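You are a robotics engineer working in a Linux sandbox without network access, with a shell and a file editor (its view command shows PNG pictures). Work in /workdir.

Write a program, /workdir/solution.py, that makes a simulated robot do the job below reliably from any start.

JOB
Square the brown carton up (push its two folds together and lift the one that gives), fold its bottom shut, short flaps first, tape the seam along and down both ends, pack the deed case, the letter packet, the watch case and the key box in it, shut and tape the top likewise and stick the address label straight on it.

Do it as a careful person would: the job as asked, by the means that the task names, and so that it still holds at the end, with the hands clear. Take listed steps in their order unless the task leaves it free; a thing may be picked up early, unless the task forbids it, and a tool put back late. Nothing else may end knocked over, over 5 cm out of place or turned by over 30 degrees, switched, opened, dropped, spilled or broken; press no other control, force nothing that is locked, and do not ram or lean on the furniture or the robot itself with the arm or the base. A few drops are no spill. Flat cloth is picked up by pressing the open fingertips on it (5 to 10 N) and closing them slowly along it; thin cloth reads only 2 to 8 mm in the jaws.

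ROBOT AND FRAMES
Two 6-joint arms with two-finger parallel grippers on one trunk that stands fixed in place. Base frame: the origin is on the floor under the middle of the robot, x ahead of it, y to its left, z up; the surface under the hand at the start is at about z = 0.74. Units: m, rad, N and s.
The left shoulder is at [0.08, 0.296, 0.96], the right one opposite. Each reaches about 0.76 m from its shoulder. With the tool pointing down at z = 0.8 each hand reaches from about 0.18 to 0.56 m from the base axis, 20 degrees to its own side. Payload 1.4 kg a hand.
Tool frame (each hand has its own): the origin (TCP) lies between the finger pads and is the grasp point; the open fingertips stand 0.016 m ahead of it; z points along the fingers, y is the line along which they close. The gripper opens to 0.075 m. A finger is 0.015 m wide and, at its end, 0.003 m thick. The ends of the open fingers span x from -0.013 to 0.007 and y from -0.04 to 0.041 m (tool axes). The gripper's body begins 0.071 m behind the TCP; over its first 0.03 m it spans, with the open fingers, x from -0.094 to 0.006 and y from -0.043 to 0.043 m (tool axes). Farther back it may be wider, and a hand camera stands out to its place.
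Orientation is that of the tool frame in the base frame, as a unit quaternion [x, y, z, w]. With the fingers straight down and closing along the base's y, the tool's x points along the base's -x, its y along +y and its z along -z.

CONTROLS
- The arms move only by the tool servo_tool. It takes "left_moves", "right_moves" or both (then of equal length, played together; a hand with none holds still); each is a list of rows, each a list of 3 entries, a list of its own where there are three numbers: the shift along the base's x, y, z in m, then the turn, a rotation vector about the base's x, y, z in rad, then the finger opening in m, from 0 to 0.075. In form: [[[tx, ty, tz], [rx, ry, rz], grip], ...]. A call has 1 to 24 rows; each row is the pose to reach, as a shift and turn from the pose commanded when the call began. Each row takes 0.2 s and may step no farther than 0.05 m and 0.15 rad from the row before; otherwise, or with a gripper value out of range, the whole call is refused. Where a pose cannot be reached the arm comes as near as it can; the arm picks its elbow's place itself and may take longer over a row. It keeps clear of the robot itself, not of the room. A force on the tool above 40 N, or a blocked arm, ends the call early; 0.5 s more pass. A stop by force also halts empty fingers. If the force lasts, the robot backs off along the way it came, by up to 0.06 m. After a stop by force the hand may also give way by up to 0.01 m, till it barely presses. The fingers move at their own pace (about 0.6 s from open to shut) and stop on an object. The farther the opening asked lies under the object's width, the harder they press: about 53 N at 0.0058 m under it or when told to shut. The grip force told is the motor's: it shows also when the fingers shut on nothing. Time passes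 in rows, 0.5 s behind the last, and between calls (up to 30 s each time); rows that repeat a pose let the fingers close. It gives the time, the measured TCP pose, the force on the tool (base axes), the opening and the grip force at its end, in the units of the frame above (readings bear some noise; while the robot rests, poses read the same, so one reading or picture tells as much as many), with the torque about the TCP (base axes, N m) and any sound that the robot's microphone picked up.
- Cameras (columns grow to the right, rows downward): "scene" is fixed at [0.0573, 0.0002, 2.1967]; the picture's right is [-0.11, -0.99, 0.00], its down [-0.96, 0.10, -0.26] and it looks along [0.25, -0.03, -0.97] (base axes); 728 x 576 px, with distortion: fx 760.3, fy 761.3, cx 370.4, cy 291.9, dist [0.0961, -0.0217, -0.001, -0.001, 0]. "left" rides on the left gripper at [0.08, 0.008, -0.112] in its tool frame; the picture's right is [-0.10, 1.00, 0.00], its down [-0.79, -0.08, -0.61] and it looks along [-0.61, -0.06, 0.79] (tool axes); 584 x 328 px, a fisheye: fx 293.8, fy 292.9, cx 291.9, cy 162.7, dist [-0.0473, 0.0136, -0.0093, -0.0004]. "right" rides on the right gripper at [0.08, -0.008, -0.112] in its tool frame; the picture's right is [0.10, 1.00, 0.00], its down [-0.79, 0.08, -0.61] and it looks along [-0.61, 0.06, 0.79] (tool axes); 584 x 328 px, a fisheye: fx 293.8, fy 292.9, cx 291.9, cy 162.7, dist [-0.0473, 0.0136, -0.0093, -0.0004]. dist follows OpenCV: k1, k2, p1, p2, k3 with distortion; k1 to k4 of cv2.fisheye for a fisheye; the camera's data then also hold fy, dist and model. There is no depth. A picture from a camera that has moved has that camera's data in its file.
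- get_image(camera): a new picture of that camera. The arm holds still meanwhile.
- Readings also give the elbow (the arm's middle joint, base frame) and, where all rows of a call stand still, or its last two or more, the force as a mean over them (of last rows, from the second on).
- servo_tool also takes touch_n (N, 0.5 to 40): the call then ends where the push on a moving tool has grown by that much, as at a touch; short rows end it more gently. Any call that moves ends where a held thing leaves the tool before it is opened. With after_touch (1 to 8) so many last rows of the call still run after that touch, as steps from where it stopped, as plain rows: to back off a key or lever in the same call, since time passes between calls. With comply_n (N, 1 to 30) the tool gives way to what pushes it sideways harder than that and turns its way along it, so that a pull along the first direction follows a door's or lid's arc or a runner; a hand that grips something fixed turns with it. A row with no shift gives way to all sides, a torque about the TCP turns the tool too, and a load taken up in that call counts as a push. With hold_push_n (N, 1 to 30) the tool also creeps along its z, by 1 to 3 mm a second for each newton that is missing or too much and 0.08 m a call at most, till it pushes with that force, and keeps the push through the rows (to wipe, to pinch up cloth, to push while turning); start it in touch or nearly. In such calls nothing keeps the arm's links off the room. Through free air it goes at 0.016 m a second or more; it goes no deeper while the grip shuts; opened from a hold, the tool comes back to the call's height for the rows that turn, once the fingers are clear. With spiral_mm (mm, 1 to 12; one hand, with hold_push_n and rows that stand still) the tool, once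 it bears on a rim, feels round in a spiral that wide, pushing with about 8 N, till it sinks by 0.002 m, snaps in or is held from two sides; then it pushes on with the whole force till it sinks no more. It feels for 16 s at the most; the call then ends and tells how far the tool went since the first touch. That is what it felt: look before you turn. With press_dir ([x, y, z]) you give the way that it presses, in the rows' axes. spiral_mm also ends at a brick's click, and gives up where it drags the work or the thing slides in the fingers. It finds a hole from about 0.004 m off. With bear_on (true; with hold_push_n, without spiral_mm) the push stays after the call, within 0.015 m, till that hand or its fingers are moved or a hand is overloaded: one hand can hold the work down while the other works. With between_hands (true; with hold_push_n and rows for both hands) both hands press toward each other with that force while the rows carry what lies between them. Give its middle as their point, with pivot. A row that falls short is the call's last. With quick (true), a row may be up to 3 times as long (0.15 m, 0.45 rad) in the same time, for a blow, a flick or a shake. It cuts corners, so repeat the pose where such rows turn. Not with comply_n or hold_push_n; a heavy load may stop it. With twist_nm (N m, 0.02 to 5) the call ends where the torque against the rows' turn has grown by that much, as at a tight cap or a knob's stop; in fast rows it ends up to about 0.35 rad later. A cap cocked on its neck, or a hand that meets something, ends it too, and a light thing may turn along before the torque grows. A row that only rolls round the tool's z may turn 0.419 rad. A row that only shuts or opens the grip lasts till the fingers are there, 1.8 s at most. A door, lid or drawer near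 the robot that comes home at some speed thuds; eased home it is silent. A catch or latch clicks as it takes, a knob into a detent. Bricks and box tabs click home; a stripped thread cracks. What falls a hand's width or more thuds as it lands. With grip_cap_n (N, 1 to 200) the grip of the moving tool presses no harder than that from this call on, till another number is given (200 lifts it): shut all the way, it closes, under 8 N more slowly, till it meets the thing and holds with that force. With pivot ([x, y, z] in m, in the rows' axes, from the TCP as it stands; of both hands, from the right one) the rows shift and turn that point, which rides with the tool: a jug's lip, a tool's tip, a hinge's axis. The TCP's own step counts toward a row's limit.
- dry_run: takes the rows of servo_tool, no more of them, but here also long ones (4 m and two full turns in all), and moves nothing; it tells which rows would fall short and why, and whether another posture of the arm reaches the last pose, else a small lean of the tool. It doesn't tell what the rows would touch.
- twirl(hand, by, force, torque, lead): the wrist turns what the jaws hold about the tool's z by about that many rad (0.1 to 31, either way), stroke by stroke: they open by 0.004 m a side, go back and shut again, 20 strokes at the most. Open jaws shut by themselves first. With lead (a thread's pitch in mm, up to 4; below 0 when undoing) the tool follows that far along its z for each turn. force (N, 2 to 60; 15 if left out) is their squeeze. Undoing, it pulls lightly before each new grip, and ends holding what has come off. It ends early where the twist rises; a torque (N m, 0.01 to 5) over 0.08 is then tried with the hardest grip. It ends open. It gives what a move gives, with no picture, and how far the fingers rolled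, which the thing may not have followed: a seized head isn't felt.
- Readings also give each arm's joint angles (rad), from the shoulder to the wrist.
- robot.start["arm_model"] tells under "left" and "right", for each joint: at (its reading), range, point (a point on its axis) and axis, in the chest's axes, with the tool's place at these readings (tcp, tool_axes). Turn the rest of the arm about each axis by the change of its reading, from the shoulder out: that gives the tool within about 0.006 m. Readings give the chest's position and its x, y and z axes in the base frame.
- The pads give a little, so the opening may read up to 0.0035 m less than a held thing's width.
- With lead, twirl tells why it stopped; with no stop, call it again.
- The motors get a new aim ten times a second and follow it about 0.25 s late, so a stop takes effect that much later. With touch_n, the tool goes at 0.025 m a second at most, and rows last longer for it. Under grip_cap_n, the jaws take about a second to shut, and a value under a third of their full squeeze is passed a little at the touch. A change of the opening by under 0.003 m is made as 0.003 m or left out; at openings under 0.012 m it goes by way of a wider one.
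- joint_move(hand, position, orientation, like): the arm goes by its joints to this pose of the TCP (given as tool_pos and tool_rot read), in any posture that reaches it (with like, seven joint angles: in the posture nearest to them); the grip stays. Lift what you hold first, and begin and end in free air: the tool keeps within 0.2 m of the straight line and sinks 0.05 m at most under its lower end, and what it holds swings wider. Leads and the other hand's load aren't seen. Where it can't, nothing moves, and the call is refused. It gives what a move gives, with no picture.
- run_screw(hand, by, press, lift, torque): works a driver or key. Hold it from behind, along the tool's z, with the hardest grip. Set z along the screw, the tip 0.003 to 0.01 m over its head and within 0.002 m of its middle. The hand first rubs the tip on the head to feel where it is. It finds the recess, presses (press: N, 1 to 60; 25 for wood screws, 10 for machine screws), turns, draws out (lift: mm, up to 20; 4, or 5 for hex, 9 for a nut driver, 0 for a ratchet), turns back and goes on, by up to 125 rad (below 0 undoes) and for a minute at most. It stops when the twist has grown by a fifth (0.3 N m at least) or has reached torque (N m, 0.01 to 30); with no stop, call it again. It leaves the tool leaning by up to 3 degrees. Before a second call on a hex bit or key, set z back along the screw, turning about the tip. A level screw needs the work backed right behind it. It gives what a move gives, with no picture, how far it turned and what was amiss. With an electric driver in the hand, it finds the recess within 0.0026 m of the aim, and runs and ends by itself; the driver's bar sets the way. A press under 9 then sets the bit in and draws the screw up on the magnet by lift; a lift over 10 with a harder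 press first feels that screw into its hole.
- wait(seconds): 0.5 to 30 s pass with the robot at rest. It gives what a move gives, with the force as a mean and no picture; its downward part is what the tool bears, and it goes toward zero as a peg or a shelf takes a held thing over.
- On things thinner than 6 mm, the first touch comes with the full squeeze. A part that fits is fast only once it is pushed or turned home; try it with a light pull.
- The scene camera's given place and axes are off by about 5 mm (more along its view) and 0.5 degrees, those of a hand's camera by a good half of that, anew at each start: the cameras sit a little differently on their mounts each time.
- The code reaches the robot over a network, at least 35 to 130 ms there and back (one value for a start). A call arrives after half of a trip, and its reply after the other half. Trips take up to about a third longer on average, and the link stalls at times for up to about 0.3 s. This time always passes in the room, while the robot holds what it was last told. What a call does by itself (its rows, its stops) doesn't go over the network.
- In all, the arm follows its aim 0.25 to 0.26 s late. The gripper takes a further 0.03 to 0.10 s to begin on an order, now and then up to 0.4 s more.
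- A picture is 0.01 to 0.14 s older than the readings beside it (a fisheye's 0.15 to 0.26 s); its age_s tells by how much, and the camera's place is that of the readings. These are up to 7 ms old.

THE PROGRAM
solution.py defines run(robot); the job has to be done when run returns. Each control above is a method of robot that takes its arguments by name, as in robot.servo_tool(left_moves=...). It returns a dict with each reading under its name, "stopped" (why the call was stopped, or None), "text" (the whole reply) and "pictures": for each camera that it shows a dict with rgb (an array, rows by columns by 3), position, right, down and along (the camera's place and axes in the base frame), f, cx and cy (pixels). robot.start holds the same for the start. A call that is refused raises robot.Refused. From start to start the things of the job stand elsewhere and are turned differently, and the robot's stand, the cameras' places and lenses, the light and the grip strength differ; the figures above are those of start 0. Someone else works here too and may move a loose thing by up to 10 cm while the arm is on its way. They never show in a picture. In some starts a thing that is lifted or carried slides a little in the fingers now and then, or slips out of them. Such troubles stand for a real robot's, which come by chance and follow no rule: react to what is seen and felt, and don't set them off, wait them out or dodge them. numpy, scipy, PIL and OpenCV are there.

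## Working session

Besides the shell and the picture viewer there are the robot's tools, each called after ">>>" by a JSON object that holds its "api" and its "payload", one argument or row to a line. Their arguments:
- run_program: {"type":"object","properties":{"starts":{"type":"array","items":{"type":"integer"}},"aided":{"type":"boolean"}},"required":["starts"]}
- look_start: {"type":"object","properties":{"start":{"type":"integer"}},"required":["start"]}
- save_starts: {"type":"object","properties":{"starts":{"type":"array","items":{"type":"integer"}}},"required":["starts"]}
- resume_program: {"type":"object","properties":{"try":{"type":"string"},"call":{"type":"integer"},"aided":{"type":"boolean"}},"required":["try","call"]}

Start 0 reads:
time_s: 0.0
left_tool_pos: [0.3085, 0.2447, 0.9889]
left_tool_rot: [0.002, 1.0, -0.003, -0.002]
left_force: [-1.0, -0.1, 0.5]
left_ft_torque: [0.01, 0.02, -0.02]
left_gripper_width: 0.075
left_gripper_force: 0.1
left_joint angles: [0.185, 0.101, 0.0, 1.686, 1.36, 1.566, 0.182]
left_elbow: [0.1059, 0.2911, 1.2229]
right_tool_pos: [0.269, -0.0458, 0.9555]
right_tool_rot: [-0.002, 1.0, 0.003, -0.001]
right_force: [-1.1, -0.1, -0.5]
right_ft_torque: [0.02, -0.02, -0.02]
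right_gripper_width: 0.075
right_gripper_force: 0.1
right_joint angles: [0.785, 0.333, 0.0, 1.532, 1.274, 1.567, 0.784]
right_elbow: [0.1351, -0.2251, 1.2101]
chest position: [0.0002, 0.0001, 0.9601]
chest axes: [[1.0, 0.0004, 0.0], [-0.0004, 1.0, 0.0], [0.0, 0.0, 1.0]]
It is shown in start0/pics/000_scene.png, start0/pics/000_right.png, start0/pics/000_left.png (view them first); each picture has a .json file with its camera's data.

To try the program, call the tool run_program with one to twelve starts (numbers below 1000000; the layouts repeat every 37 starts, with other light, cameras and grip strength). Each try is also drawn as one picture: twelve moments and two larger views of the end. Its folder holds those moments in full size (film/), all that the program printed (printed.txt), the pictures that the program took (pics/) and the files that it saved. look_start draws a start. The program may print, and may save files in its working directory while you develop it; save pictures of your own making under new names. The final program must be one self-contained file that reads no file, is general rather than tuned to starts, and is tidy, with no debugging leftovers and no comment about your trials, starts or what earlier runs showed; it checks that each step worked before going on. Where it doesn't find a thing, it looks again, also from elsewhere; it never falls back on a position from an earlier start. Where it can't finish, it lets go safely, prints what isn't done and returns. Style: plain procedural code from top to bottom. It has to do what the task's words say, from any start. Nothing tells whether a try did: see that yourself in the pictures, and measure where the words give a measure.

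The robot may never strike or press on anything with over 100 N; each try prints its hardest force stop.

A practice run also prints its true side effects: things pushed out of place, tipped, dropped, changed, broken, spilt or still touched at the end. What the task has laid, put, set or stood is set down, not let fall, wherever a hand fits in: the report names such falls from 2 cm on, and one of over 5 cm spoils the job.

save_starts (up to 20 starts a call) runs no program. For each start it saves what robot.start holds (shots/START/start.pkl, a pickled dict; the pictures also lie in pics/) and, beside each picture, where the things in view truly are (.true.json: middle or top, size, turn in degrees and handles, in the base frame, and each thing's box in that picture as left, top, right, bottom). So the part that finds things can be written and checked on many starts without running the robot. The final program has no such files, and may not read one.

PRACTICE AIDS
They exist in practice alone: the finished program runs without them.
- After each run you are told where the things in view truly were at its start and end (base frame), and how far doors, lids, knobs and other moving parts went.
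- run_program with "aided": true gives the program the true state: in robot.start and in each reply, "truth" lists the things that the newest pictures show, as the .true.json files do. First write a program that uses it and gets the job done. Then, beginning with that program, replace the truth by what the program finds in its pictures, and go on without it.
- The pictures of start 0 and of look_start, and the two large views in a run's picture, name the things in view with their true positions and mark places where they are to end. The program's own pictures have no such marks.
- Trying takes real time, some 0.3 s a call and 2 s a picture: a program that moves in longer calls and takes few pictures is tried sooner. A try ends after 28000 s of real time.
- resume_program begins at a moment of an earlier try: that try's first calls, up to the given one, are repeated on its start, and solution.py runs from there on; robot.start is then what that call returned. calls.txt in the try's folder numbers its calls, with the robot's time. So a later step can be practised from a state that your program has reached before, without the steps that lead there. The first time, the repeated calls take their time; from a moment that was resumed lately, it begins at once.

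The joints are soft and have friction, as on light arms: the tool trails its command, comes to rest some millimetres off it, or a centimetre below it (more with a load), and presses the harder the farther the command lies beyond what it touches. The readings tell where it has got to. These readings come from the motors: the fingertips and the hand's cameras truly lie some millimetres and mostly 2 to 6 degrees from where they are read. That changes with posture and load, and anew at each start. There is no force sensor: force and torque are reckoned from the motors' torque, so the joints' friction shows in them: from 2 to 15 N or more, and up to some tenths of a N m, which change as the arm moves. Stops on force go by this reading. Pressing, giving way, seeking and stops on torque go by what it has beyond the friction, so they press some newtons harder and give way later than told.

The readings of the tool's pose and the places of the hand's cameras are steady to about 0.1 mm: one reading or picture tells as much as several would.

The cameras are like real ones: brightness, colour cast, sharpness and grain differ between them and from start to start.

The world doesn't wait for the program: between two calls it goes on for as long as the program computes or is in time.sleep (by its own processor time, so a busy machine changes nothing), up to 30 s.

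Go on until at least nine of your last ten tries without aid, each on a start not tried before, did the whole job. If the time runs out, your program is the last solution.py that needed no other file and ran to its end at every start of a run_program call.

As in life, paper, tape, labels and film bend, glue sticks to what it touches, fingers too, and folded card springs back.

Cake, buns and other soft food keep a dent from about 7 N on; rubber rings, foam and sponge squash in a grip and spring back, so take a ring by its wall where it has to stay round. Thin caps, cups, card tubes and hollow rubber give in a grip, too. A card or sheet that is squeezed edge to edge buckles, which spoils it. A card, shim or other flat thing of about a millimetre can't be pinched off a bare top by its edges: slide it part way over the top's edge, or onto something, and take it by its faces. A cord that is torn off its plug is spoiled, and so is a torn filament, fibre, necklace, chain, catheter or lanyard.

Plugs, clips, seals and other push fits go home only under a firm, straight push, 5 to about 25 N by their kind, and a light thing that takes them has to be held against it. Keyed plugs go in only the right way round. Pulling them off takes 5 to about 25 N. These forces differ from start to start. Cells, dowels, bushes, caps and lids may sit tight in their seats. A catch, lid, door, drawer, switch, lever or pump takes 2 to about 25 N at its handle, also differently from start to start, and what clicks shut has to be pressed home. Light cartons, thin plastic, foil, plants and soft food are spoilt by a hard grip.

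```bash
cd /workdir; ls -laR . | head -50; cat start0/pics/*.json; nproc; free -g; python3 -V
```

```text
.:
total 16
drwxr-xr-x  4 agent agent 4096 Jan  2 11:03 .
drwxr-xr-x 22 root  root  4096 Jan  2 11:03 ..
drwxr-xr-x  2 agent agent 4096 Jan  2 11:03 pics
drwxr-xr-x  3 agent agent 4096 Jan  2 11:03 start0

./pics:
total 8
drwxr-xr-x 2 agent agent 4096 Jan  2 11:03 .
drwxr-xr-x 4 agent agent 4096 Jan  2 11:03 ..

./start0:
total 12
drwxr-xr-x 3 agent agent 4096 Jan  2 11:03 .
drwxr-xr-x 4 agent agent 4096 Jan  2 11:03 ..
drwxr-xr-x 2 agent agent 4096 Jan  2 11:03 pics

./start0/pics:
total 1092
drwxr-xr-x 2 agent agent   4096 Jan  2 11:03 .
drwxr-xr-x 3 agent agent   4096 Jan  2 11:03 ..
-rw-r--r-- 1 agent agent    277 Jan  1  1970 000_left.json
-rw-r--r-- 1 agent agent 323385 Jan  1  1970 000_left.png
-rw-r--r-- 1 agent agent    276 Jan  1  1970 000_right.json
-rw-r--r-- 1 agent agent 276583 Jan  1  1970 000_right.png
-rw-r--r-- 1 agent agent    277 Jan  1  1970 000_scene.json
-rw-r--r-- 1 agent agent 491594 Jan  1  1970 000_scene.png
{"position": [0.2294, 0.2539, 1.1006], "right": [0.1006, 0.995, -0.0046], "down": [0.7892, -0.0769, 0.6093], "along": [0.6059, -0.0649, -0.7929], "f": 293.8, "cx": 291.9, "cy": 162.7, "fy": 292.9, "dist": [-0.0473, 0.0136, -0.0093, -0.0004], "model": "fisheye", "age_s": 0.211}{"position": [0.1885, -0.0539, 1.0669], "right": [-0.1006, 0.9949, 0.0048], "down": [0.7873, 0.0766, 0.6118], "along": [0.6083, 0.0653, -0.791], "f": 293.8, "cx": 291.9, "cy": 162.7, "fy": 292.9, "dist": [-0.0473, 0.0136, -0.0093, -0.0004], "model": "fisheye", "age_s": 0.235}{"position": [0.0573, 0.0002, 2.1967], "right": [-0.1067, -0.9943, 0.0], "down": [-0.9611, 0.1032, -0.2563], "along": [0.2548, -0.0274, -0.9666], "f": 760.3, "cx": 370.4, "cy": 291.9, "fy": 761.3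, "dist": [0.0961, -0.0217, -0.001, -0.001, 0], "model": "radial", "age_s": 0.093}2
               total        used        free      shared  buff/cache   available
Mem:               3           0           3           0           0           3
Swap:              0           0           0
Python 3.13.15
```

View /workdir/start0/pics/000_scene.png

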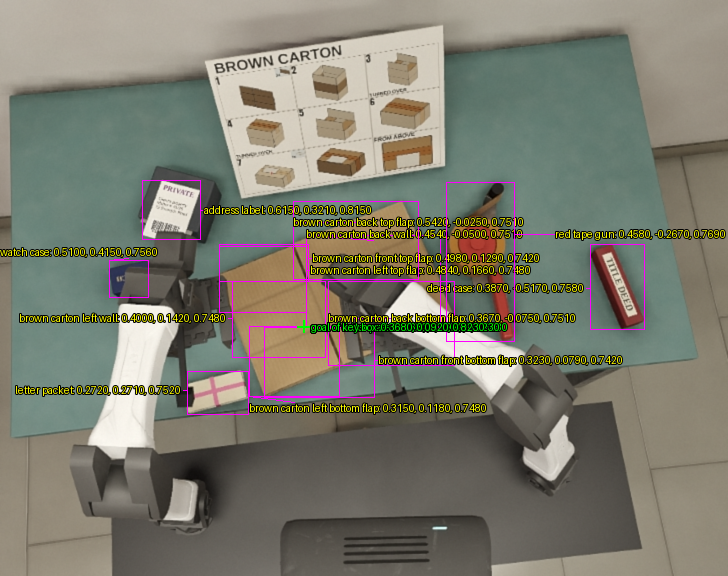

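View /workdir/start0/pics/000_right.png

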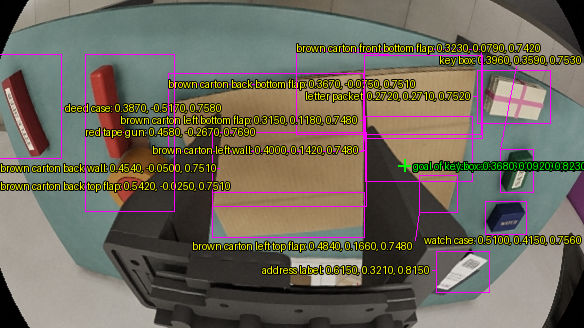

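View /workdir/start0/pics/000_left.png

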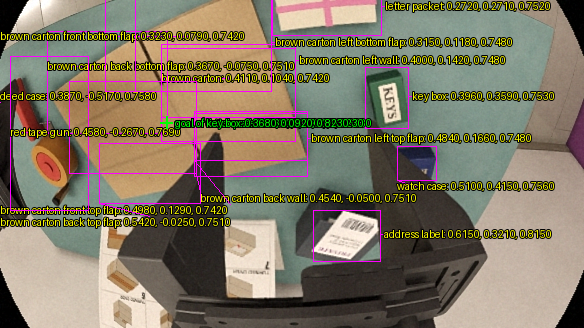

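>>> {"api": "save_starts", "payload": {
  "starts": [0,1,2,3,4,5,6,7,8,9,10,11,12,13,14,15,16,17,18,19]
}}

```text
shots/0: start.pkl, pics/000_scene.true.json, pics/000_right.true.json, pics/000_left.true.json
shots/1: start.pkl, pics/000_scene.true.json, pics/000_right.true.json, pics/000_left.true.json
shots/2: start.pkl, pics/000_scene.true.json, pics/000_right.true.json, pics/000_left.true.json
shots/3: start.pkl, pics/000_scene.true.json, pics/000_right.true.json, pics/000_left.true.json
shots/4: start.pkl, pics/000_scene.true.json, pics/000_right.true.json, pics/000_left.true.json
shots/5: start.pkl, pics/000_scene.true.json, pics/000_right.true.json, pics/000_left.true.json
shots/6: start.pkl, pics/000_scene.true.json, pics/000_right.true.json, pics/000_left.true.json
shots/7: start.pkl, pics/000_scene.true.json, pics/000_right.true.json, pics/000_left.true.json
shots/8: start.pkl, pics/000_scene.true.json, pics/000_right.true.json, pics/000_left.true.json
shots/9: start.pkl, pics/000_scene.true.json, pics/000_right.true.json, pics/000_left.true.json
shots/10: start.pkl, pics/000_scene.true.json, pics/000_right.true.json, pics/000_left.true.json
shots/11: start.pkl, pics/000_scene.true.json, pics/000_right.true.json, pics/000_left.true.json
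shots/12: start.pkl, pics/000_scene.true.json, pics/000_right.true.json, pics/000_left.true.json
shots/13: start.pkl, pics/000_scene.true.json, pics/000_right.true.json, pics/000_left.true.json
shots/14: start.pkl, pics/000_scene.true.json, pics/000_right.true.json, pics/000_left.true.json
shots/15: start.pkl, pics/000_scene.true.json, pics/000_right.true.json, pics/000_left.true.json
shots/16: start.pkl, pics/000_scene.true.json, pics/000_right.true.json, pics/000_left.true.json
shots/17: start.pkl, pics/000_scene.true.json, pics/000_right.true.json, pics/000_left.true.json
shots/18: start.pkl, pics/000_scene.true.json, pics/000_right.true.json, pics/000_left.true.json
shots/19: start.pkl, pics/000_scene.true.json, pics/000_right.true.json, pics/000_left.true.json
```

```bash
cd /workdir; ls -R shots/0; cat shots/0/pics/000_scene.true.json; echo; python3 -c "
import pickle
d=pickle.load(open('shots/0/start.pkl','rb'))
for k,v in d.items():
    if k=='pictures':
        for c,p in v.items(): print(c,{a:(b if a!='rgb' else b.shape) for a,b in p.items()})
    else: print(k,v)
"
```

```text
shots/0:
pics
start.pkl

shots/0/pics:
000_left.json
000_left.png
000_left.true.json
000_right.json
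000_right.png
000_right.true.json
000_scene.json
000_scene.png
000_scene.true.json
{"time_s": 0.0, "things": [{"name": "brown carton", "centre": [0.411, 0.104, 0.742], "size": [0.24, 0.101, 0.004], "yaw": -74.0, "tilt": 0, "foot_top_z": [0.74, 0.743]}, {"name": "deed case", "centre": [0.387, -0.517, 0.758], "size": [0.16, 0.036, 0.036], "yaw": -169.0, "tilt": 0, "foot_top_z": [0.74, 0.776], "box": [590, 244, 644, 329]}, {"name": "brown carton inside", "top": [0.368, 0.092, 0.823], "size": [0.228, 0.148], "yaw": -74.0}, {"name": "letter packet", "centre": [0.272, 0.271, 0.752], "size": [0.112, 0.054, 0.024], "yaw": -82.0, "tilt": 0, "foot_top_z": [0.74, 0.764], "box": [187, 371, 248, 414]}, {"name": "watch case", "centre": [0.51, 0.415, 0.756], "size": [0.075, 0.052, 0.032], "yaw": 96.0, "tilt": 0, "foot_top_z": [0.74, 0.772], "box": [109, 260, 148, 297]}, {"name": "key box", "centre": [0.396, 0.359, 0.753], "size": [0.07, 0.045, 0.026], "yaw": 18.0, "tilt": 0, "foot_top_z": [0.74, 0.766]}, {"name": "address label", "centre": [0.615, 0.321, 0.815], "size": [0.076, 0.114, 0.0], "yaw": -112.0, "tilt": 0, "foot_top_z": [0.814, 0.816], "box": [142, 180, 200, 239]}, {"name": "brown carton back bottom flap", "centre": [0.367, -0.075, 0.751], "handles": [[0.346, -0.121, 0.751]], "moves": "turns", "axis": [0.27, -0.96, 0.0], "pivot": [0.406, -0.064, 0.751], "now": 0.0, "shut_open": [90.0, 0.0], "box": [328, 281, 454, 365]}, {"name": "brown carton front bottom flap", "centre": [0.323, 0.079, 0.742], "handles": [[0.281, 0.107, 0.742]], "moves": "turns", "axis": [-0.27, 0.96, 0.0], "pivot": [0.362, 0.09, 0.742], "now": 0.0, "shut_open": [90.0, 0.0], "box": [264, 327, 374, 397]}, {"name": "brown carton left bottom flap", "centre": [0.315, 0.118, 0.748], "handles": [[0.291, 0.085, 0.749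]], "moves": "turns", "axis": [0.27, -0.96, 0.03], "pivot": [0.355, 0.13, 0.748], "now": 0.0, "shut_open": [90.0, 0.0], "box": [249, 326, 339, 396]}, {"name": "brown carton back wall", "centre": [0.454, -0.05, 0.751], "moves": "turns", "axis": [-0.96, -0.27, 0.0], "pivot": [0.487, -0.165, 0.749], "now": 178.0, "shut_open": [90.0, 0.0], "box": [306, 235, 440, 327]}, {"name": "brown carton left wall", "centre": [0.4, 0.142, 0.748], "moves": "turns", "axis": [-0.96, -0.27, 0.0], "pivot": [0.421, 0.065, 0.749], "now": 2.0, "shut_open": [90.0, 0.0], "box": [232, 281, 325, 357]}, {"name": "brown carton left top flap", "centre": [0.484, 0.166, 0.748], "handles": [[0.515, 0.175, 0.748]], "moves": "turns", "axis": [-0.27, 0.96, -0.03], "pivot": [0.444, 0.155, 0.748], "now": 0.0, "shut_open": [90.0, 0.0], "box": [219, 246, 306, 312]}, {"name": "brown carton front top flap", "centre": [0.498, 0.129, 0.742], "handles": [[0.529, 0.138, 0.742]], "moves": "turns", "axis": [0.27, -0.96, 0.0], "pivot": [0.459, 0.118, 0.742], "now": 0.0, "shut_open": [90.0, 0.0], "box": [219, 244, 308, 281]}, {"name": "brown carton back top flap", "centre": [0.542, -0.025, 0.751], "handles": [[0.573, -0.016, 0.751]], "moves": "turns", "axis": [-0.27, 0.96, 0.0], "pivot": [0.503, -0.036, 0.751], "now": 0.0, "shut_open": [90.0, 0.0], "box": [293, 201, 418, 279]}, {"name": "red tape gun", "centre": [0.458, -0.267, 0.769], "size": [0.307, 0.125, 0.058], "yaw": 2.0, "tilt": 0, "foot_top_z": [0.74, 0.798], "handles": [[0.365, -0.288, 0.769]], "box": [446, 182, 514, 341]}]}
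stopped None
text time_s: 0.0
left_tool_pos: [0.3085, 0.2447, 0.9889]
left_tool_rot: [0.002, 1.0, -0.003, -0.002]
left_force: [-1.0, -0.1, 0.5]
left_ft_torque: [0.01, 0.02, -0.02]
left_gripper_width: 0.075
left_gripper_force: 0.1
left_joint angles: [0.185, 0.101, 0.0, 1.686, 1.36, 1.566, 0.182]
left_elbow: [0.1059, 0.2911, 1.2229]
right_tool_pos: [0.269, -0.0458, 0.9555]
right_tool_rot: [-0.002, 1.0, 0.003, -0.001]
right_force: [-1.1, -0.1, -0.5]
right_ft_torque: [0.02, -0.02, -0.02]
right_gripper_width: 0.075
right_gripper_force: 0.1
right_joint angles: [0.785, 0.333, 0.0, 1.532, 1.274, 1.567, 0.784]
right_elbow: [0.1351, -0.2251, 1.2101]
chest position: [0.0002, 0.0001, 0.9601]
chest axes: [[1.0, 0.0004, 0.0], [-0.0004, 1.0, 0.0], [0.0, 0.0, 1.0]]
time_s 0.0
left_tool_pos [0.3085, 0.2447, 0.9889]
left_tool_rot [0.002, 1.0, -0.003, -0.002]
left_force [-1.0, -0.1, 0.5]
left_ft_torque [0.01, 0.02, -0.02]
left_gripper_width 0.075
left_gripper_force 0.1
left_joint angles [0.185, 0.101, 0.0, 1.686, 1.36, 1.566, 0.182]
left_elbow [0.1059, 0.2911, 1.2229]
right_tool_pos [0.269, -0.0458, 0.9555]
right_tool_rot [-0.002, 1.0, 0.003, -0.001]
right_force [-1.1, -0.1, -0.5]
right_ft_torque [0.02, -0.02, -0.02]
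right_gripper_width 0.075
right_gripper_force 0.1
right_joint angles [0.785, 0.333, 0.0, 1.532, 1.274, 1.567, 0.784]
right_elbow [0.1351, -0.2251, 1.2101]
chest position [0.0002, 0.0001, 0.9601]
chest axes [[1.0, 0.0004, 0.0], [-0.0004, 1.0, 0.0], [0.0, 0.0, 1.0]]
scene {'position': array([5.7300e-02, 2.0000e-04, 2.1967e+00]), 'right': array([-0.1067, -0.9943,  0.    ]), 'down': array([-0.9611,  0.1032, -0.2563]), 'along': array([ 0.2548, -0.0274, -0.9666]), 'f': 760.3, 'cx': 370.4, 'cy': 291.9, 'fy': 761.3, 'dist': array([ 0.0961, -0.0217, -0.001 , -0.001 ,  0.    ]), 'model': 'radial', 'age_s': 0.093, 'rgb': (576, 728, 3)}
right {'position': array([ 0.1885, -0.0539,  1.0669]), 'right': array([-0.1006,  0.9949,  0.0048]), 'down': array([0.7873, 0.0766, 0.6118]), 'along': array([ 0.6083,  0.0653, -0.791 ]), 'f': 293.8, 'cx': 291.9, 'cy': 162.7, 'fy': 292.9, 'dist': array([-0.0473,  0.0136, -0.0093, -0.0004]), 'model': 'fisheye', 'age_s': 0.235, 'rgb': (328, 584, 3)}
left {'position': array([0.2294, 0.2539, 1.1006]), 'right': array([ 0.1006,  0.995 , -0.0046]), 'down': array([ 0.7892, -0.0769,  0.6093]), 'along': array([ 0.6059, -0.0649, -0.7929]), 'f': 293.8, 'cx': 291.9, 'cy': 162.7, 'fy': 292.9, 'dist': array([-0.0473,  0.0136, -0.0093, -0.0004]), 'model': 'fisheye', 'age_s': 0.211, 'rgb': (328, 584, 3)}
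arm_model {'left': {'at': [0.185, 0.10071, 0.0, 1.68529, 1.35874, 1.56573, 0.18186], 'range': [[-2.58309, 3.01942], [-1.53589, 2.05949], [0.0, 0.0], [0.03491, 3.05433], [-1.53589, 1.53589], [0.03491, 3.10669], [-2.05949, 2.05949]], 'point': [[0.06, 0.3, -0.0409], [0.0797, 0.2963, 0.0], [0.0797, 0.2963, 0.0], [0.1057, 0.2914, 0.2627], [0.3536, 0.2451, 0.269], [0.3922, 0.2379, 0.1949], [0.3532, 0.245, 0.1597]], 'axis': [[0.0, 0.0, -1.0], [0.1839, 0.9829, 0.0], [0.0, 0.0, 0.0], [0.1839, 0.9829, 0.0], [0.1839, 0.9829, 0.0], [0.9829, -0.1839, -0.0031], [0.004, 0.0044, 1.0]], 'slides': [False, False, False, False, False, False, False], 'tcp': [0.3087, 0.2445, 0.0289], 'tool_axes': [[-1.0, 0.0031, 0.004], [0.0031, 1.0, -0.0044], [-0.004, -0.0044, -1.0]]}, 'right': {'at': [0.7861, 0.33266, 0.0, 1.5331, 1.27322, 1.56696, 0.78313], 'range': [[-2.58309, 3.01942], [-1.53589, 2.05949], [0.0, 0.0], [0.03491, 3.05433], [-1.53589, 1.53589], [0.03491, 3.10669], [-2.05949, 2.05949]], 'point': [[0.06, -0.3, -0.0409], [0.0741, -0.2858, 0.0], [0.0741, -0.2858, 0.0], [0.135, -0.2248, 0.2495], [0.313, -0.0466, 0.2357], [0.3411, -0.0185, 0.1618], [0.3131, -0.0463, 0.1264]], 'axis': [[0.0, 0.0, 1.0], [-0.7076, 0.7066, 0.0], [0.0, 0.0, 0.0], [-0.7076, 0.7066, 0.0], [-0.7076, 0.7066, 0.0], [-0.7066, -0.7076, -0.0026], [-0.0009, 0.0045, -1.0]], 'slides': [False, False, False, False, False, False, False], 'tcp': [0.269, -0.0459, -0.0046], 'tool_axes': [[-1.0, -0.0029, 0.0009], [-0.0029, 1.0, 0.0045], [-0.0009, 0.0045, -1.0]]}}
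```

>>> {"api": "save_starts", "payload": {
  "starts": [20,21,22,23,24,25,26,27,28,29,30,31,32,33,34,35,36]
}}

```text
shots/20: start.pkl, pics/000_scene.true.json, pics/000_right.true.json, pics/000_left.true.json
shots/21: start.pkl, pics/000_scene.true.json, pics/000_right.true.json, pics/000_left.true.json
shots/22: start.pkl, pics/000_scene.true.json, pics/000_right.true.json, pics/000_left.true.json
shots/23: start.pkl, pics/000_scene.true.json, pics/000_right.true.json, pics/000_left.true.json
shots/24: start.pkl, pics/000_scene.true.json, pics/000_right.true.json, pics/000_left.true.json
shots/25: start.pkl, pics/000_scene.true.json, pics/000_right.true.json, pics/000_left.true.json
shots/26: start.pkl, pics/000_scene.true.json, pics/000_right.true.json, pics/000_left.true.json
shots/27: start.pkl, pics/000_scene.true.json, pics/000_right.true.json, pics/000_left.true.json
shots/28: start.pkl, pics/000_scene.true.json, pics/000_right.true.json, pics/000_left.true.json
shots/29: start.pkl, pics/000_scene.true.json, pics/000_right.true.json, pics/000_left.true.json
shots/30: start.pkl, pics/000_scene.true.json, pics/000_right.true.json, pics/000_left.true.json
shots/31: start.pkl, pics/000_scene.true.json, pics/000_right.true.json, pics/000_left.true.json
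shots/32: start.pkl, pics/000_scene.true.json, pics/000_right.true.json, pics/000_left.true.json
shots/33: start.pkl, pics/000_scene.true.json, pics/000_right.true.json, pics/000_left.true.json
shots/34: start.pkl, pics/000_scene.true.json, pics/000_right.true.json, pics/000_left.true.json
shots/35: start.pkl, pics/000_scene.true.json, pics/000_right.true.json, pics/000_left.true.json
shots/36: start.pkl, pics/000_scene.true.json, pics/000_right.true.json, pics/000_left.true.json
```

```bash
cd /workdir; mkdir -p v; python3 -c "
from PIL import Image
im=Image.open('shots/0/pics/000_scene.png'); im.resize((1456,1152),Image.LANCZOS).save('v/a.png')
im.crop((195,15,455,205)).resize((1560,1140),Image.LANCZOS).save('v/b.png')
"
python3 - <<'E'
import json
for s in range(37):
    T={}
    for c in ['scene','left','right']:
        for t in json.load(open(f'/workdir/shots/{s}/pics/000_{c}.true.json'))['things']:
            T[t['name']]=t
    print(s, end=' ')
    for n in ['brown carton','brown carton inside','red tape gun','address label','deed case','letter packet','watch case','key box']:
        t=T.get(n)
        if t: print(n[:6],t.get('centre',t.get('top')),t['yaw'],end=' | ')
    print([n for n in T if not n.startswith('brown') and n not in ['red tape gun','address label','deed case','letter packet','watch case','key box']])
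E
```

```text
0 brown  [0.411, 0.104, 0.742] -74.0 | brown  [0.368, 0.092, 0.823] -74.0 | red ta [0.458, -0.267, 0.769] 2.0 | addres [0.615, 0.321, 0.815] -112.0 | deed c [0.387, -0.517, 0.758] -169.0 | letter [0.272, 0.271, 0.752] -82.0 | watch  [0.51, 0.415, 0.756] 96.0 | key bo [0.396, 0.359, 0.753] 18.0 | []
1 brown  [0.399, 0.086, 0.823] -102.0 | red ta [0.54, -0.278, 0.769] -5.0 | addres [0.632, 0.278, 0.815] -115.0 | deed c [0.572, -0.413, 0.758] 164.0 | letter [0.361, 0.34, 0.752] -49.0 | watch  [0.501, 0.424, 0.756] 109.0 | key bo [0.5, 0.28, 0.753] 133.0 | ['label feeder']
2 brown  [0.425, 0.057, 0.823] -104.0 | addres [0.596, 0.388, 0.815] -121.0 | deed c [0.571, -0.465, 0.758] -89.0 | letter [0.454, 0.282, 0.752] -26.0 | watch  [0.384, 0.458, 0.756] -155.0 | key bo [0.695, 0.185, 0.753] -110.0 | ['label feeder']
3 brown  [0.475, 0.04, 0.742] -90.0 | brown  [0.43, 0.04, 0.823] -90.0 | addres [0.59, 0.28, 0.815] -90.0 | deed c [0.533, -0.534, 0.758] 45.0 | letter [0.381, 0.304, 0.752] -106.0 | watch  [0.468, 0.435, 0.756] 66.0 | key bo [0.654, 0.092, 0.753] -161.0 | ['label feeder']
4 brown  [0.475, 0.04, 0.742] -90.0 | brown  [0.43, 0.04, 0.823] -90.0 | red ta [0.504, -0.348, 0.769] 5.0 | addres [0.59, 0.28, 0.815] -90.0 | deed c [0.449, -0.537, 0.758] 128.0 | letter [0.463, 0.424, 0.752] -90.0 | watch  [0.558, 0.398, 0.756] 126.0 | key bo [0.33, 0.316, 0.753] 23.0 | []
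5 brown  [0.324, 0.049, 0.742] -73.0 | brown  [0.281, 0.036, 0.823] -73.0 | red ta [0.407, -0.306, 0.769] -16.0 | addres [0.559, 0.338, 0.815] -99.0 | deed c [0.342, -0.482, 0.758] -20.0 | letter [0.328, 0.337, 0.752] 70.0 | watch  [0.454, 0.481, 0.756] -164.0 | key bo [0.46, 0.266, 0.753] -80.0 | []
6 brown  [0.491, -0.001, 0.742] -72.0 | brown  [0.448, -0.015, 0.823] -72.0 | addres [0.63, 0.279, 0.815] -112.0 | deed c [0.507, -0.528, 0.758] -158.0 | letter [0.335, 0.188, 0.752] -65.0 | watch  [0.513, 0.418, 0.756] 107.0 | key bo [0.456, 0.288, 0.753] 99.0 | ['label feeder']
7 brown  [0.482, 0.15, 0.742] -69.0 | brown  [0.44, 0.134, 0.823] -69.0 | red ta [0.595, -0.216, 0.769] 21.0 | addres [0.732, 0.355, 0.815] -85.0 | deed c [0.534, -0.458, 0.758] 14.0 | letter [0.466, 0.372, 0.752] 34.0 | watch  [0.446, 0.5, 0.756] -46.0 | key bo [0.639, 0.29, 0.753] 50.0 | []
8 brown  [0.495, 0.199, 0.742] -103.0 | brown  [0.451, 0.209, 0.823] -103.0 | red ta [0.558, -0.172, 0.769] 12.0 | addres [0.694, 0.437, 0.815] -107.0 | deed c [0.641, -0.36, 0.758] -175.0 | letter [0.402, 0.409, 0.752] -43.0 | watch  [0.617, 0.595, 0.756] -44.0 | key bo [0.425, 0.534, 0.753] -173.0 | []
9 brown  [0.448, 0.008, 0.742] -64.0 | brown  [0.408, -0.011, 0.823] -64.0 | red ta [0.471, -0.348, 0.769] 1.0 | addres [0.582, 0.276, 0.815] -90.0 | deed c [0.487, -0.527, 0.758] -163.0 | letter [0.438, 0.268, 0.752] -125.0 | watch  [0.45, 0.386, 0.756] 7.0 | key bo [0.678, -0.003, 0.753] 156.0 | ['label feeder']
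10 brown  [0.339, 0.169, 0.742] -86.0 | brown  [0.295, 0.165, 0.823] -86.0 | red ta [0.43, -0.175, 0.769] 13.0 | addres [0.456, 0.473, 0.815] -91.0 | deed c [0.324, -0.368, 0.758] 10.0 | letter [0.312, 0.374, 0.752] 112.0 | watch  [0.355, 0.524, 0.756] 170.0 | key bo [0.556, 0.214, 0.753] -72.0 | ['label feeder']
11 brown  [0.374, 0.173, 0.742] -84.0 | brown  [0.33, 0.168, 0.823] -84.0 | addres [0.597, 0.359, 0.815] -109.0 | deed c [0.646, -0.389, 0.758] 168.0 | letter [0.379, 0.392, 0.752] 106.0 | watch  [0.39, 0.554, 0.756] -64.0 | key bo [0.496, 0.358, 0.753] -74.0 | ['label feeder']
12 brown  [0.425, -0.01, 0.742] -90.0 | brown  [0.38, -0.01, 0.823] -90.0 | red ta [0.454, -0.398, 0.769] 5.0 | addres [0.54, 0.23, 0.815] -90.0 | deed c [0.502, -0.57, 0.758] -42.0 | letter [0.397, 0.23, 0.752] 8.0 | watch  [0.303, 0.349, 0.756] 110.0 | key bo [0.492, 0.371, 0.753] 4.0 | []
13 brown  [0.375, 0.09, 0.742] -90.0 | brown  [0.33, 0.09, 0.823] -90.0 | addres [0.49, 0.33, 0.815] -90.0 | deed c [0.414, -0.474, 0.758] 164.0 | letter [0.263, 0.28, 0.752] -104.0 | watch  [0.343, 0.493, 0.756] 81.0 | key bo [0.371, 0.263, 0.753] -87.0 | ['label feeder']
14 brown  [0.353, 0.038, 0.823] -96.0 | red ta [0.481, -0.33, 0.769] 8.0 | addres [0.564, 0.234, 0.815] -101.0 | deed c [0.347, -0.553, 0.758] 80.0 | letter [0.307, 0.262, 0.752] -167.0 | watch  [0.405, 0.352, 0.756] 1.0 | key bo [0.635, 0.005, 0.753] -145.0 | ['label feeder']
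15 brown  [0.48, 0.141, 0.823] -90.0 | red ta [0.531, -0.212, 0.769] 16.0 | addres [0.605, 0.448, 0.815] -82.0 | deed c [0.462, -0.43, 0.758] -162.0 | letter [0.409, 0.414, 0.752] -40.0 | watch  [0.744, 0.251, 0.756] -52.0 | key bo [0.563, 0.326, 0.753] -179.0 | []
16 brown  [0.302, 0.147, 0.823] -89.0 | red ta [0.46, -0.274, 0.769] 5.0 | addres [0.526, 0.412, 0.815] -78.0 | deed c [0.449, -0.428, 0.758] -170.0 | letter [0.342, 0.363, 0.752] -3.0 | watch  [0.381, 0.475, 0.756] 137.0 | key bo [0.259, 0.449, 0.753] -103.0 | ['label feeder']
17 brown  [0.345, 0.022, 0.742] -93.0 | brown  [0.301, 0.025, 0.823] -93.0 | addres [0.475, 0.203, 0.815] -64.0 | deed c [0.442, -0.556, 0.758] -26.0 | letter [0.287, 0.225, 0.752] -148.0 | watch  [0.488, 0.397, 0.756] -105.0 | key bo [0.276, 0.371, 0.753] 29.0 | ['label feeder']
18 brown  [0.48, 0.09, 0.823] -90.0 | addres [0.64, 0.33, 0.815] -90.0 | deed c [0.543, -0.485, 0.758] -86.0 | letter [0.491, 0.433, 0.752] 66.0 | watch  [0.616, 0.445, 0.756] -100.0 | key bo [0.392, 0.331, 0.753] -172.0 | []
19 brown  [0.45, 0.122, 0.742] -94.0 | brown  [0.405, 0.125, 0.823] -94.0 | addres [0.54, 0.38, 0.815] -90.0 | deed c [0.489, -0.445, 0.758] 113.0 | letter [0.308, 0.481, 0.752] 110.0 | watch  [0.425, 0.538, 0.756] -101.0 | key bo [0.429, 0.348, 0.753] 77.0 | ['label feeder']
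20 brown  [0.38, 0.051, 0.742] -73.0 | brown  [0.337, 0.039, 0.823] -73.0 | addres [0.566, 0.326, 0.815] -125.0 | deed c [0.393, -0.473, 0.758] 140.0 | letter [0.306, 0.37, 0.752] 0.0 | watch  [0.467, 0.493, 0.756] 173.0 | key bo [0.289, 0.282, 0.753] -2.0 | ['label feeder']
21 brown  [0.43, 0.14, 0.823] -90.0 | red ta [0.504, -0.248, 0.769] 5.0 | addres [0.59, 0.38, 0.815] -90.0 | deed c [0.409, -0.421, 0.758] 107.0 | letter [0.392, 0.378, 0.752] -87.0 | watch  [0.486, 0.521, 0.756] -169.0 | key bo [0.476, 0.309, 0.753] 27.0 | ['label feeder']
22 brown  [0.309, 0.209, 0.823] -75.0 | red ta [0.392, -0.187, 0.769] -7.0 | addres [0.506, 0.457, 0.815] -98.0 | deed c [0.419, -0.409, 0.758] -120.0 | letter [0.258, 0.456, 0.752] -100.0 | watch  [0.403, 0.448, 0.756] 68.0 | key bo [0.563, 0.284, 0.753] 96.0 | ['label feeder']
23 brown  [0.523, 0.144, 0.823] -121.0 | red ta [0.622, -0.219, 0.769] 7.0 | addres [0.71, 0.369, 0.815] -75.0 | deed c [0.626, -0.471, 0.758] -47.0 | letter [0.43, 0.447, 0.752] 48.0 | watch  [0.549, 0.527, 0.756] -94.0 | key bo [0.585, 0.343, 0.753] 161.0 | []
24 brown  [0.483, 0.196, 0.742] -104.0 | brown  [0.44, 0.207, 0.823] -104.0 | red ta [0.534, -0.255, 0.769] -16.0 | addres [0.674, 0.346, 0.815] -69.0 | deed c [0.453, -0.451, 0.758] 127.0 | letter [0.363, 0.404, 0.752] -144.0 | watch  [0.483, 0.403, 0.756] -161.0 | key bo [0.668, 0.124, 0.753] -179.0 | []
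25 brown  [0.491, 0.038, 0.742] -88.0 | brown  [0.446, 0.036, 0.823] -88.0 | addres [0.656, 0.273, 0.815] -100.0 | deed c [0.61, -0.494, 0.758] 108.0 | letter [0.445, 0.342, 0.752] 67.0 | watch  [0.652, 0.45, 0.756] 148.0 | key bo [0.713, -0.055, 0.753] -74.0 | []
26 brown  [0.422, 0.031, 0.742] -93.0 | brown  [0.378, 0.033, 0.823] -93.0 | addres [0.523, 0.262, 0.815] -64.0 | deed c [0.414, -0.559, 0.758] 124.0 | letter [0.23, 0.196, 0.752] 82.0 | watch  [0.288, 0.43, 0.756] 153.0 | key bo [0.381, 0.237, 0.753] -42.0 | ['label feeder']
27 brown  [0.473, 0.299, 0.823] -110.0 | red ta [0.601, -0.186, 0.769] 9.0 | addres [0.732, 0.403, 0.815] -79.0 | deed c [0.532, -0.335, 0.758] 15.0 | letter [0.444, 0.555, 0.752] 65.0 | watch  [0.62, 0.568, 0.756] -136.0 | key bo [0.368, 0.365, 0.753] 71.0 | []
28 brown  [0.36, 0.074, 0.742] -87.0 | brown  [0.316, 0.072, 0.823] -87.0 | addres [0.609, 0.31, 0.815] -59.0 | deed c [0.459, -0.481, 0.758] 10.0 | letter [0.352, 0.297, 0.752] -90.0 | watch  [0.445, 0.295, 0.756] 8.0 | key bo [0.356, 0.493, 0.753] 20.0 | ['label feeder']
29 brown  [0.449, 0.051, 0.742] -99.0 | brown  [0.405, 0.057, 0.823] -99.0 | red ta [0.404, -0.348, 0.769] 5.0 | addres [0.49, 0.28, 0.815] -90.0 | deed c [0.414, -0.56, 0.758] -30.0 | letter [0.244, 0.286, 0.752] -177.0 | watch  [0.307, 0.44, 0.756] -130.0 | key bo [0.439, 0.398, 0.753] 62.0 | ['label feeder']
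30 brown  [0.436, 0.085, 0.823] -101.0 | red ta [0.443, -0.285, 0.769] 5.0 | addres [0.548, 0.339, 0.815] -73.0 | deed c [0.441, -0.499, 0.758] -52.0 | letter [0.314, 0.309, 0.752] -99.0 | watch  [0.546, 0.487, 0.756] 64.0 | key bo [0.421, 0.257, 0.753] -21.0 | ['label feeder']
31 brown  [0.386, 0.099, 0.823] -89.0 | addres [0.614, 0.31, 0.815] -95.0 | deed c [0.529, -0.449, 0.758] 170.0 | letter [0.374, 0.315, 0.752] -35.0 | watch  [0.446, 0.451, 0.756] 118.0 | key bo [0.599, 0.451, 0.753] 60.0 | []
32 brown  [0.325, 0.071, 0.742] -73.0 | brown  [0.282, 0.058, 0.823] -73.0 | addres [0.527, 0.332, 0.815] -84.0 | deed c [0.371, -0.458, 0.758] 150.0 | letter [0.297, 0.364, 0.752] 19.0 | watch  [0.323, 0.509, 0.756] -39.0 | key bo [0.346, 0.272, 0.753] -16.0 | ['label feeder']
33 brown  [0.454, -0.038, 0.742] -87.0 | brown  [0.41, -0.041, 0.823] -87.0 | red ta [0.533, -0.388, 0.769] -2.0 | addres [0.57, 0.212, 0.815] -104.0 | deed c [0.365, -0.515, 0.758] -4.0 | letter [0.32, 0.181, 0.752] -67.0 | watch  [0.349, 0.323, 0.756] 85.0 | key bo [0.429, 0.205, 0.753] -80.0 | []
34 brown  [0.43, 0.09, 0.823] -90.0 | red ta [0.504, -0.298, 0.769] 5.0 | addres [0.59, 0.33, 0.815] -90.0 | deed c [0.542, -0.434, 0.758] 176.0 | letter [0.37, 0.304, 0.752] -16.0 | watch  [0.486, 0.479, 0.756] -139.0 | key bo [0.658, 0.178, 0.753] -114.0 | ['label feeder']
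35 brown  [0.38, -0.01, 0.823] -90.0 | red ta [0.454, -0.398, 0.769] 5.0 | addres [0.54, 0.23, 0.815] -90.0 | deed c [0.458, -0.566, 0.758] 143.0 | letter [0.309, 0.277, 0.752] -116.0 | watch  [0.428, 0.403, 0.756] -21.0 | key bo [0.417, 0.224, 0.753] -23.0 | ['label feeder']
36 brown  [0.39, 0.174, 0.823] -100.0 | red ta [0.508, -0.207, 0.769] -5.0 | addres [0.579, 0.429, 0.815] -61.0 | deed c [0.474, -0.37, 0.758] -39.0 | letter [0.293, 0.429, 0.752] -104.0 | watch  [0.303, 0.592, 0.756] 78.0 | key bo [0.4, 0.414, 0.753] -67.0 | []
```

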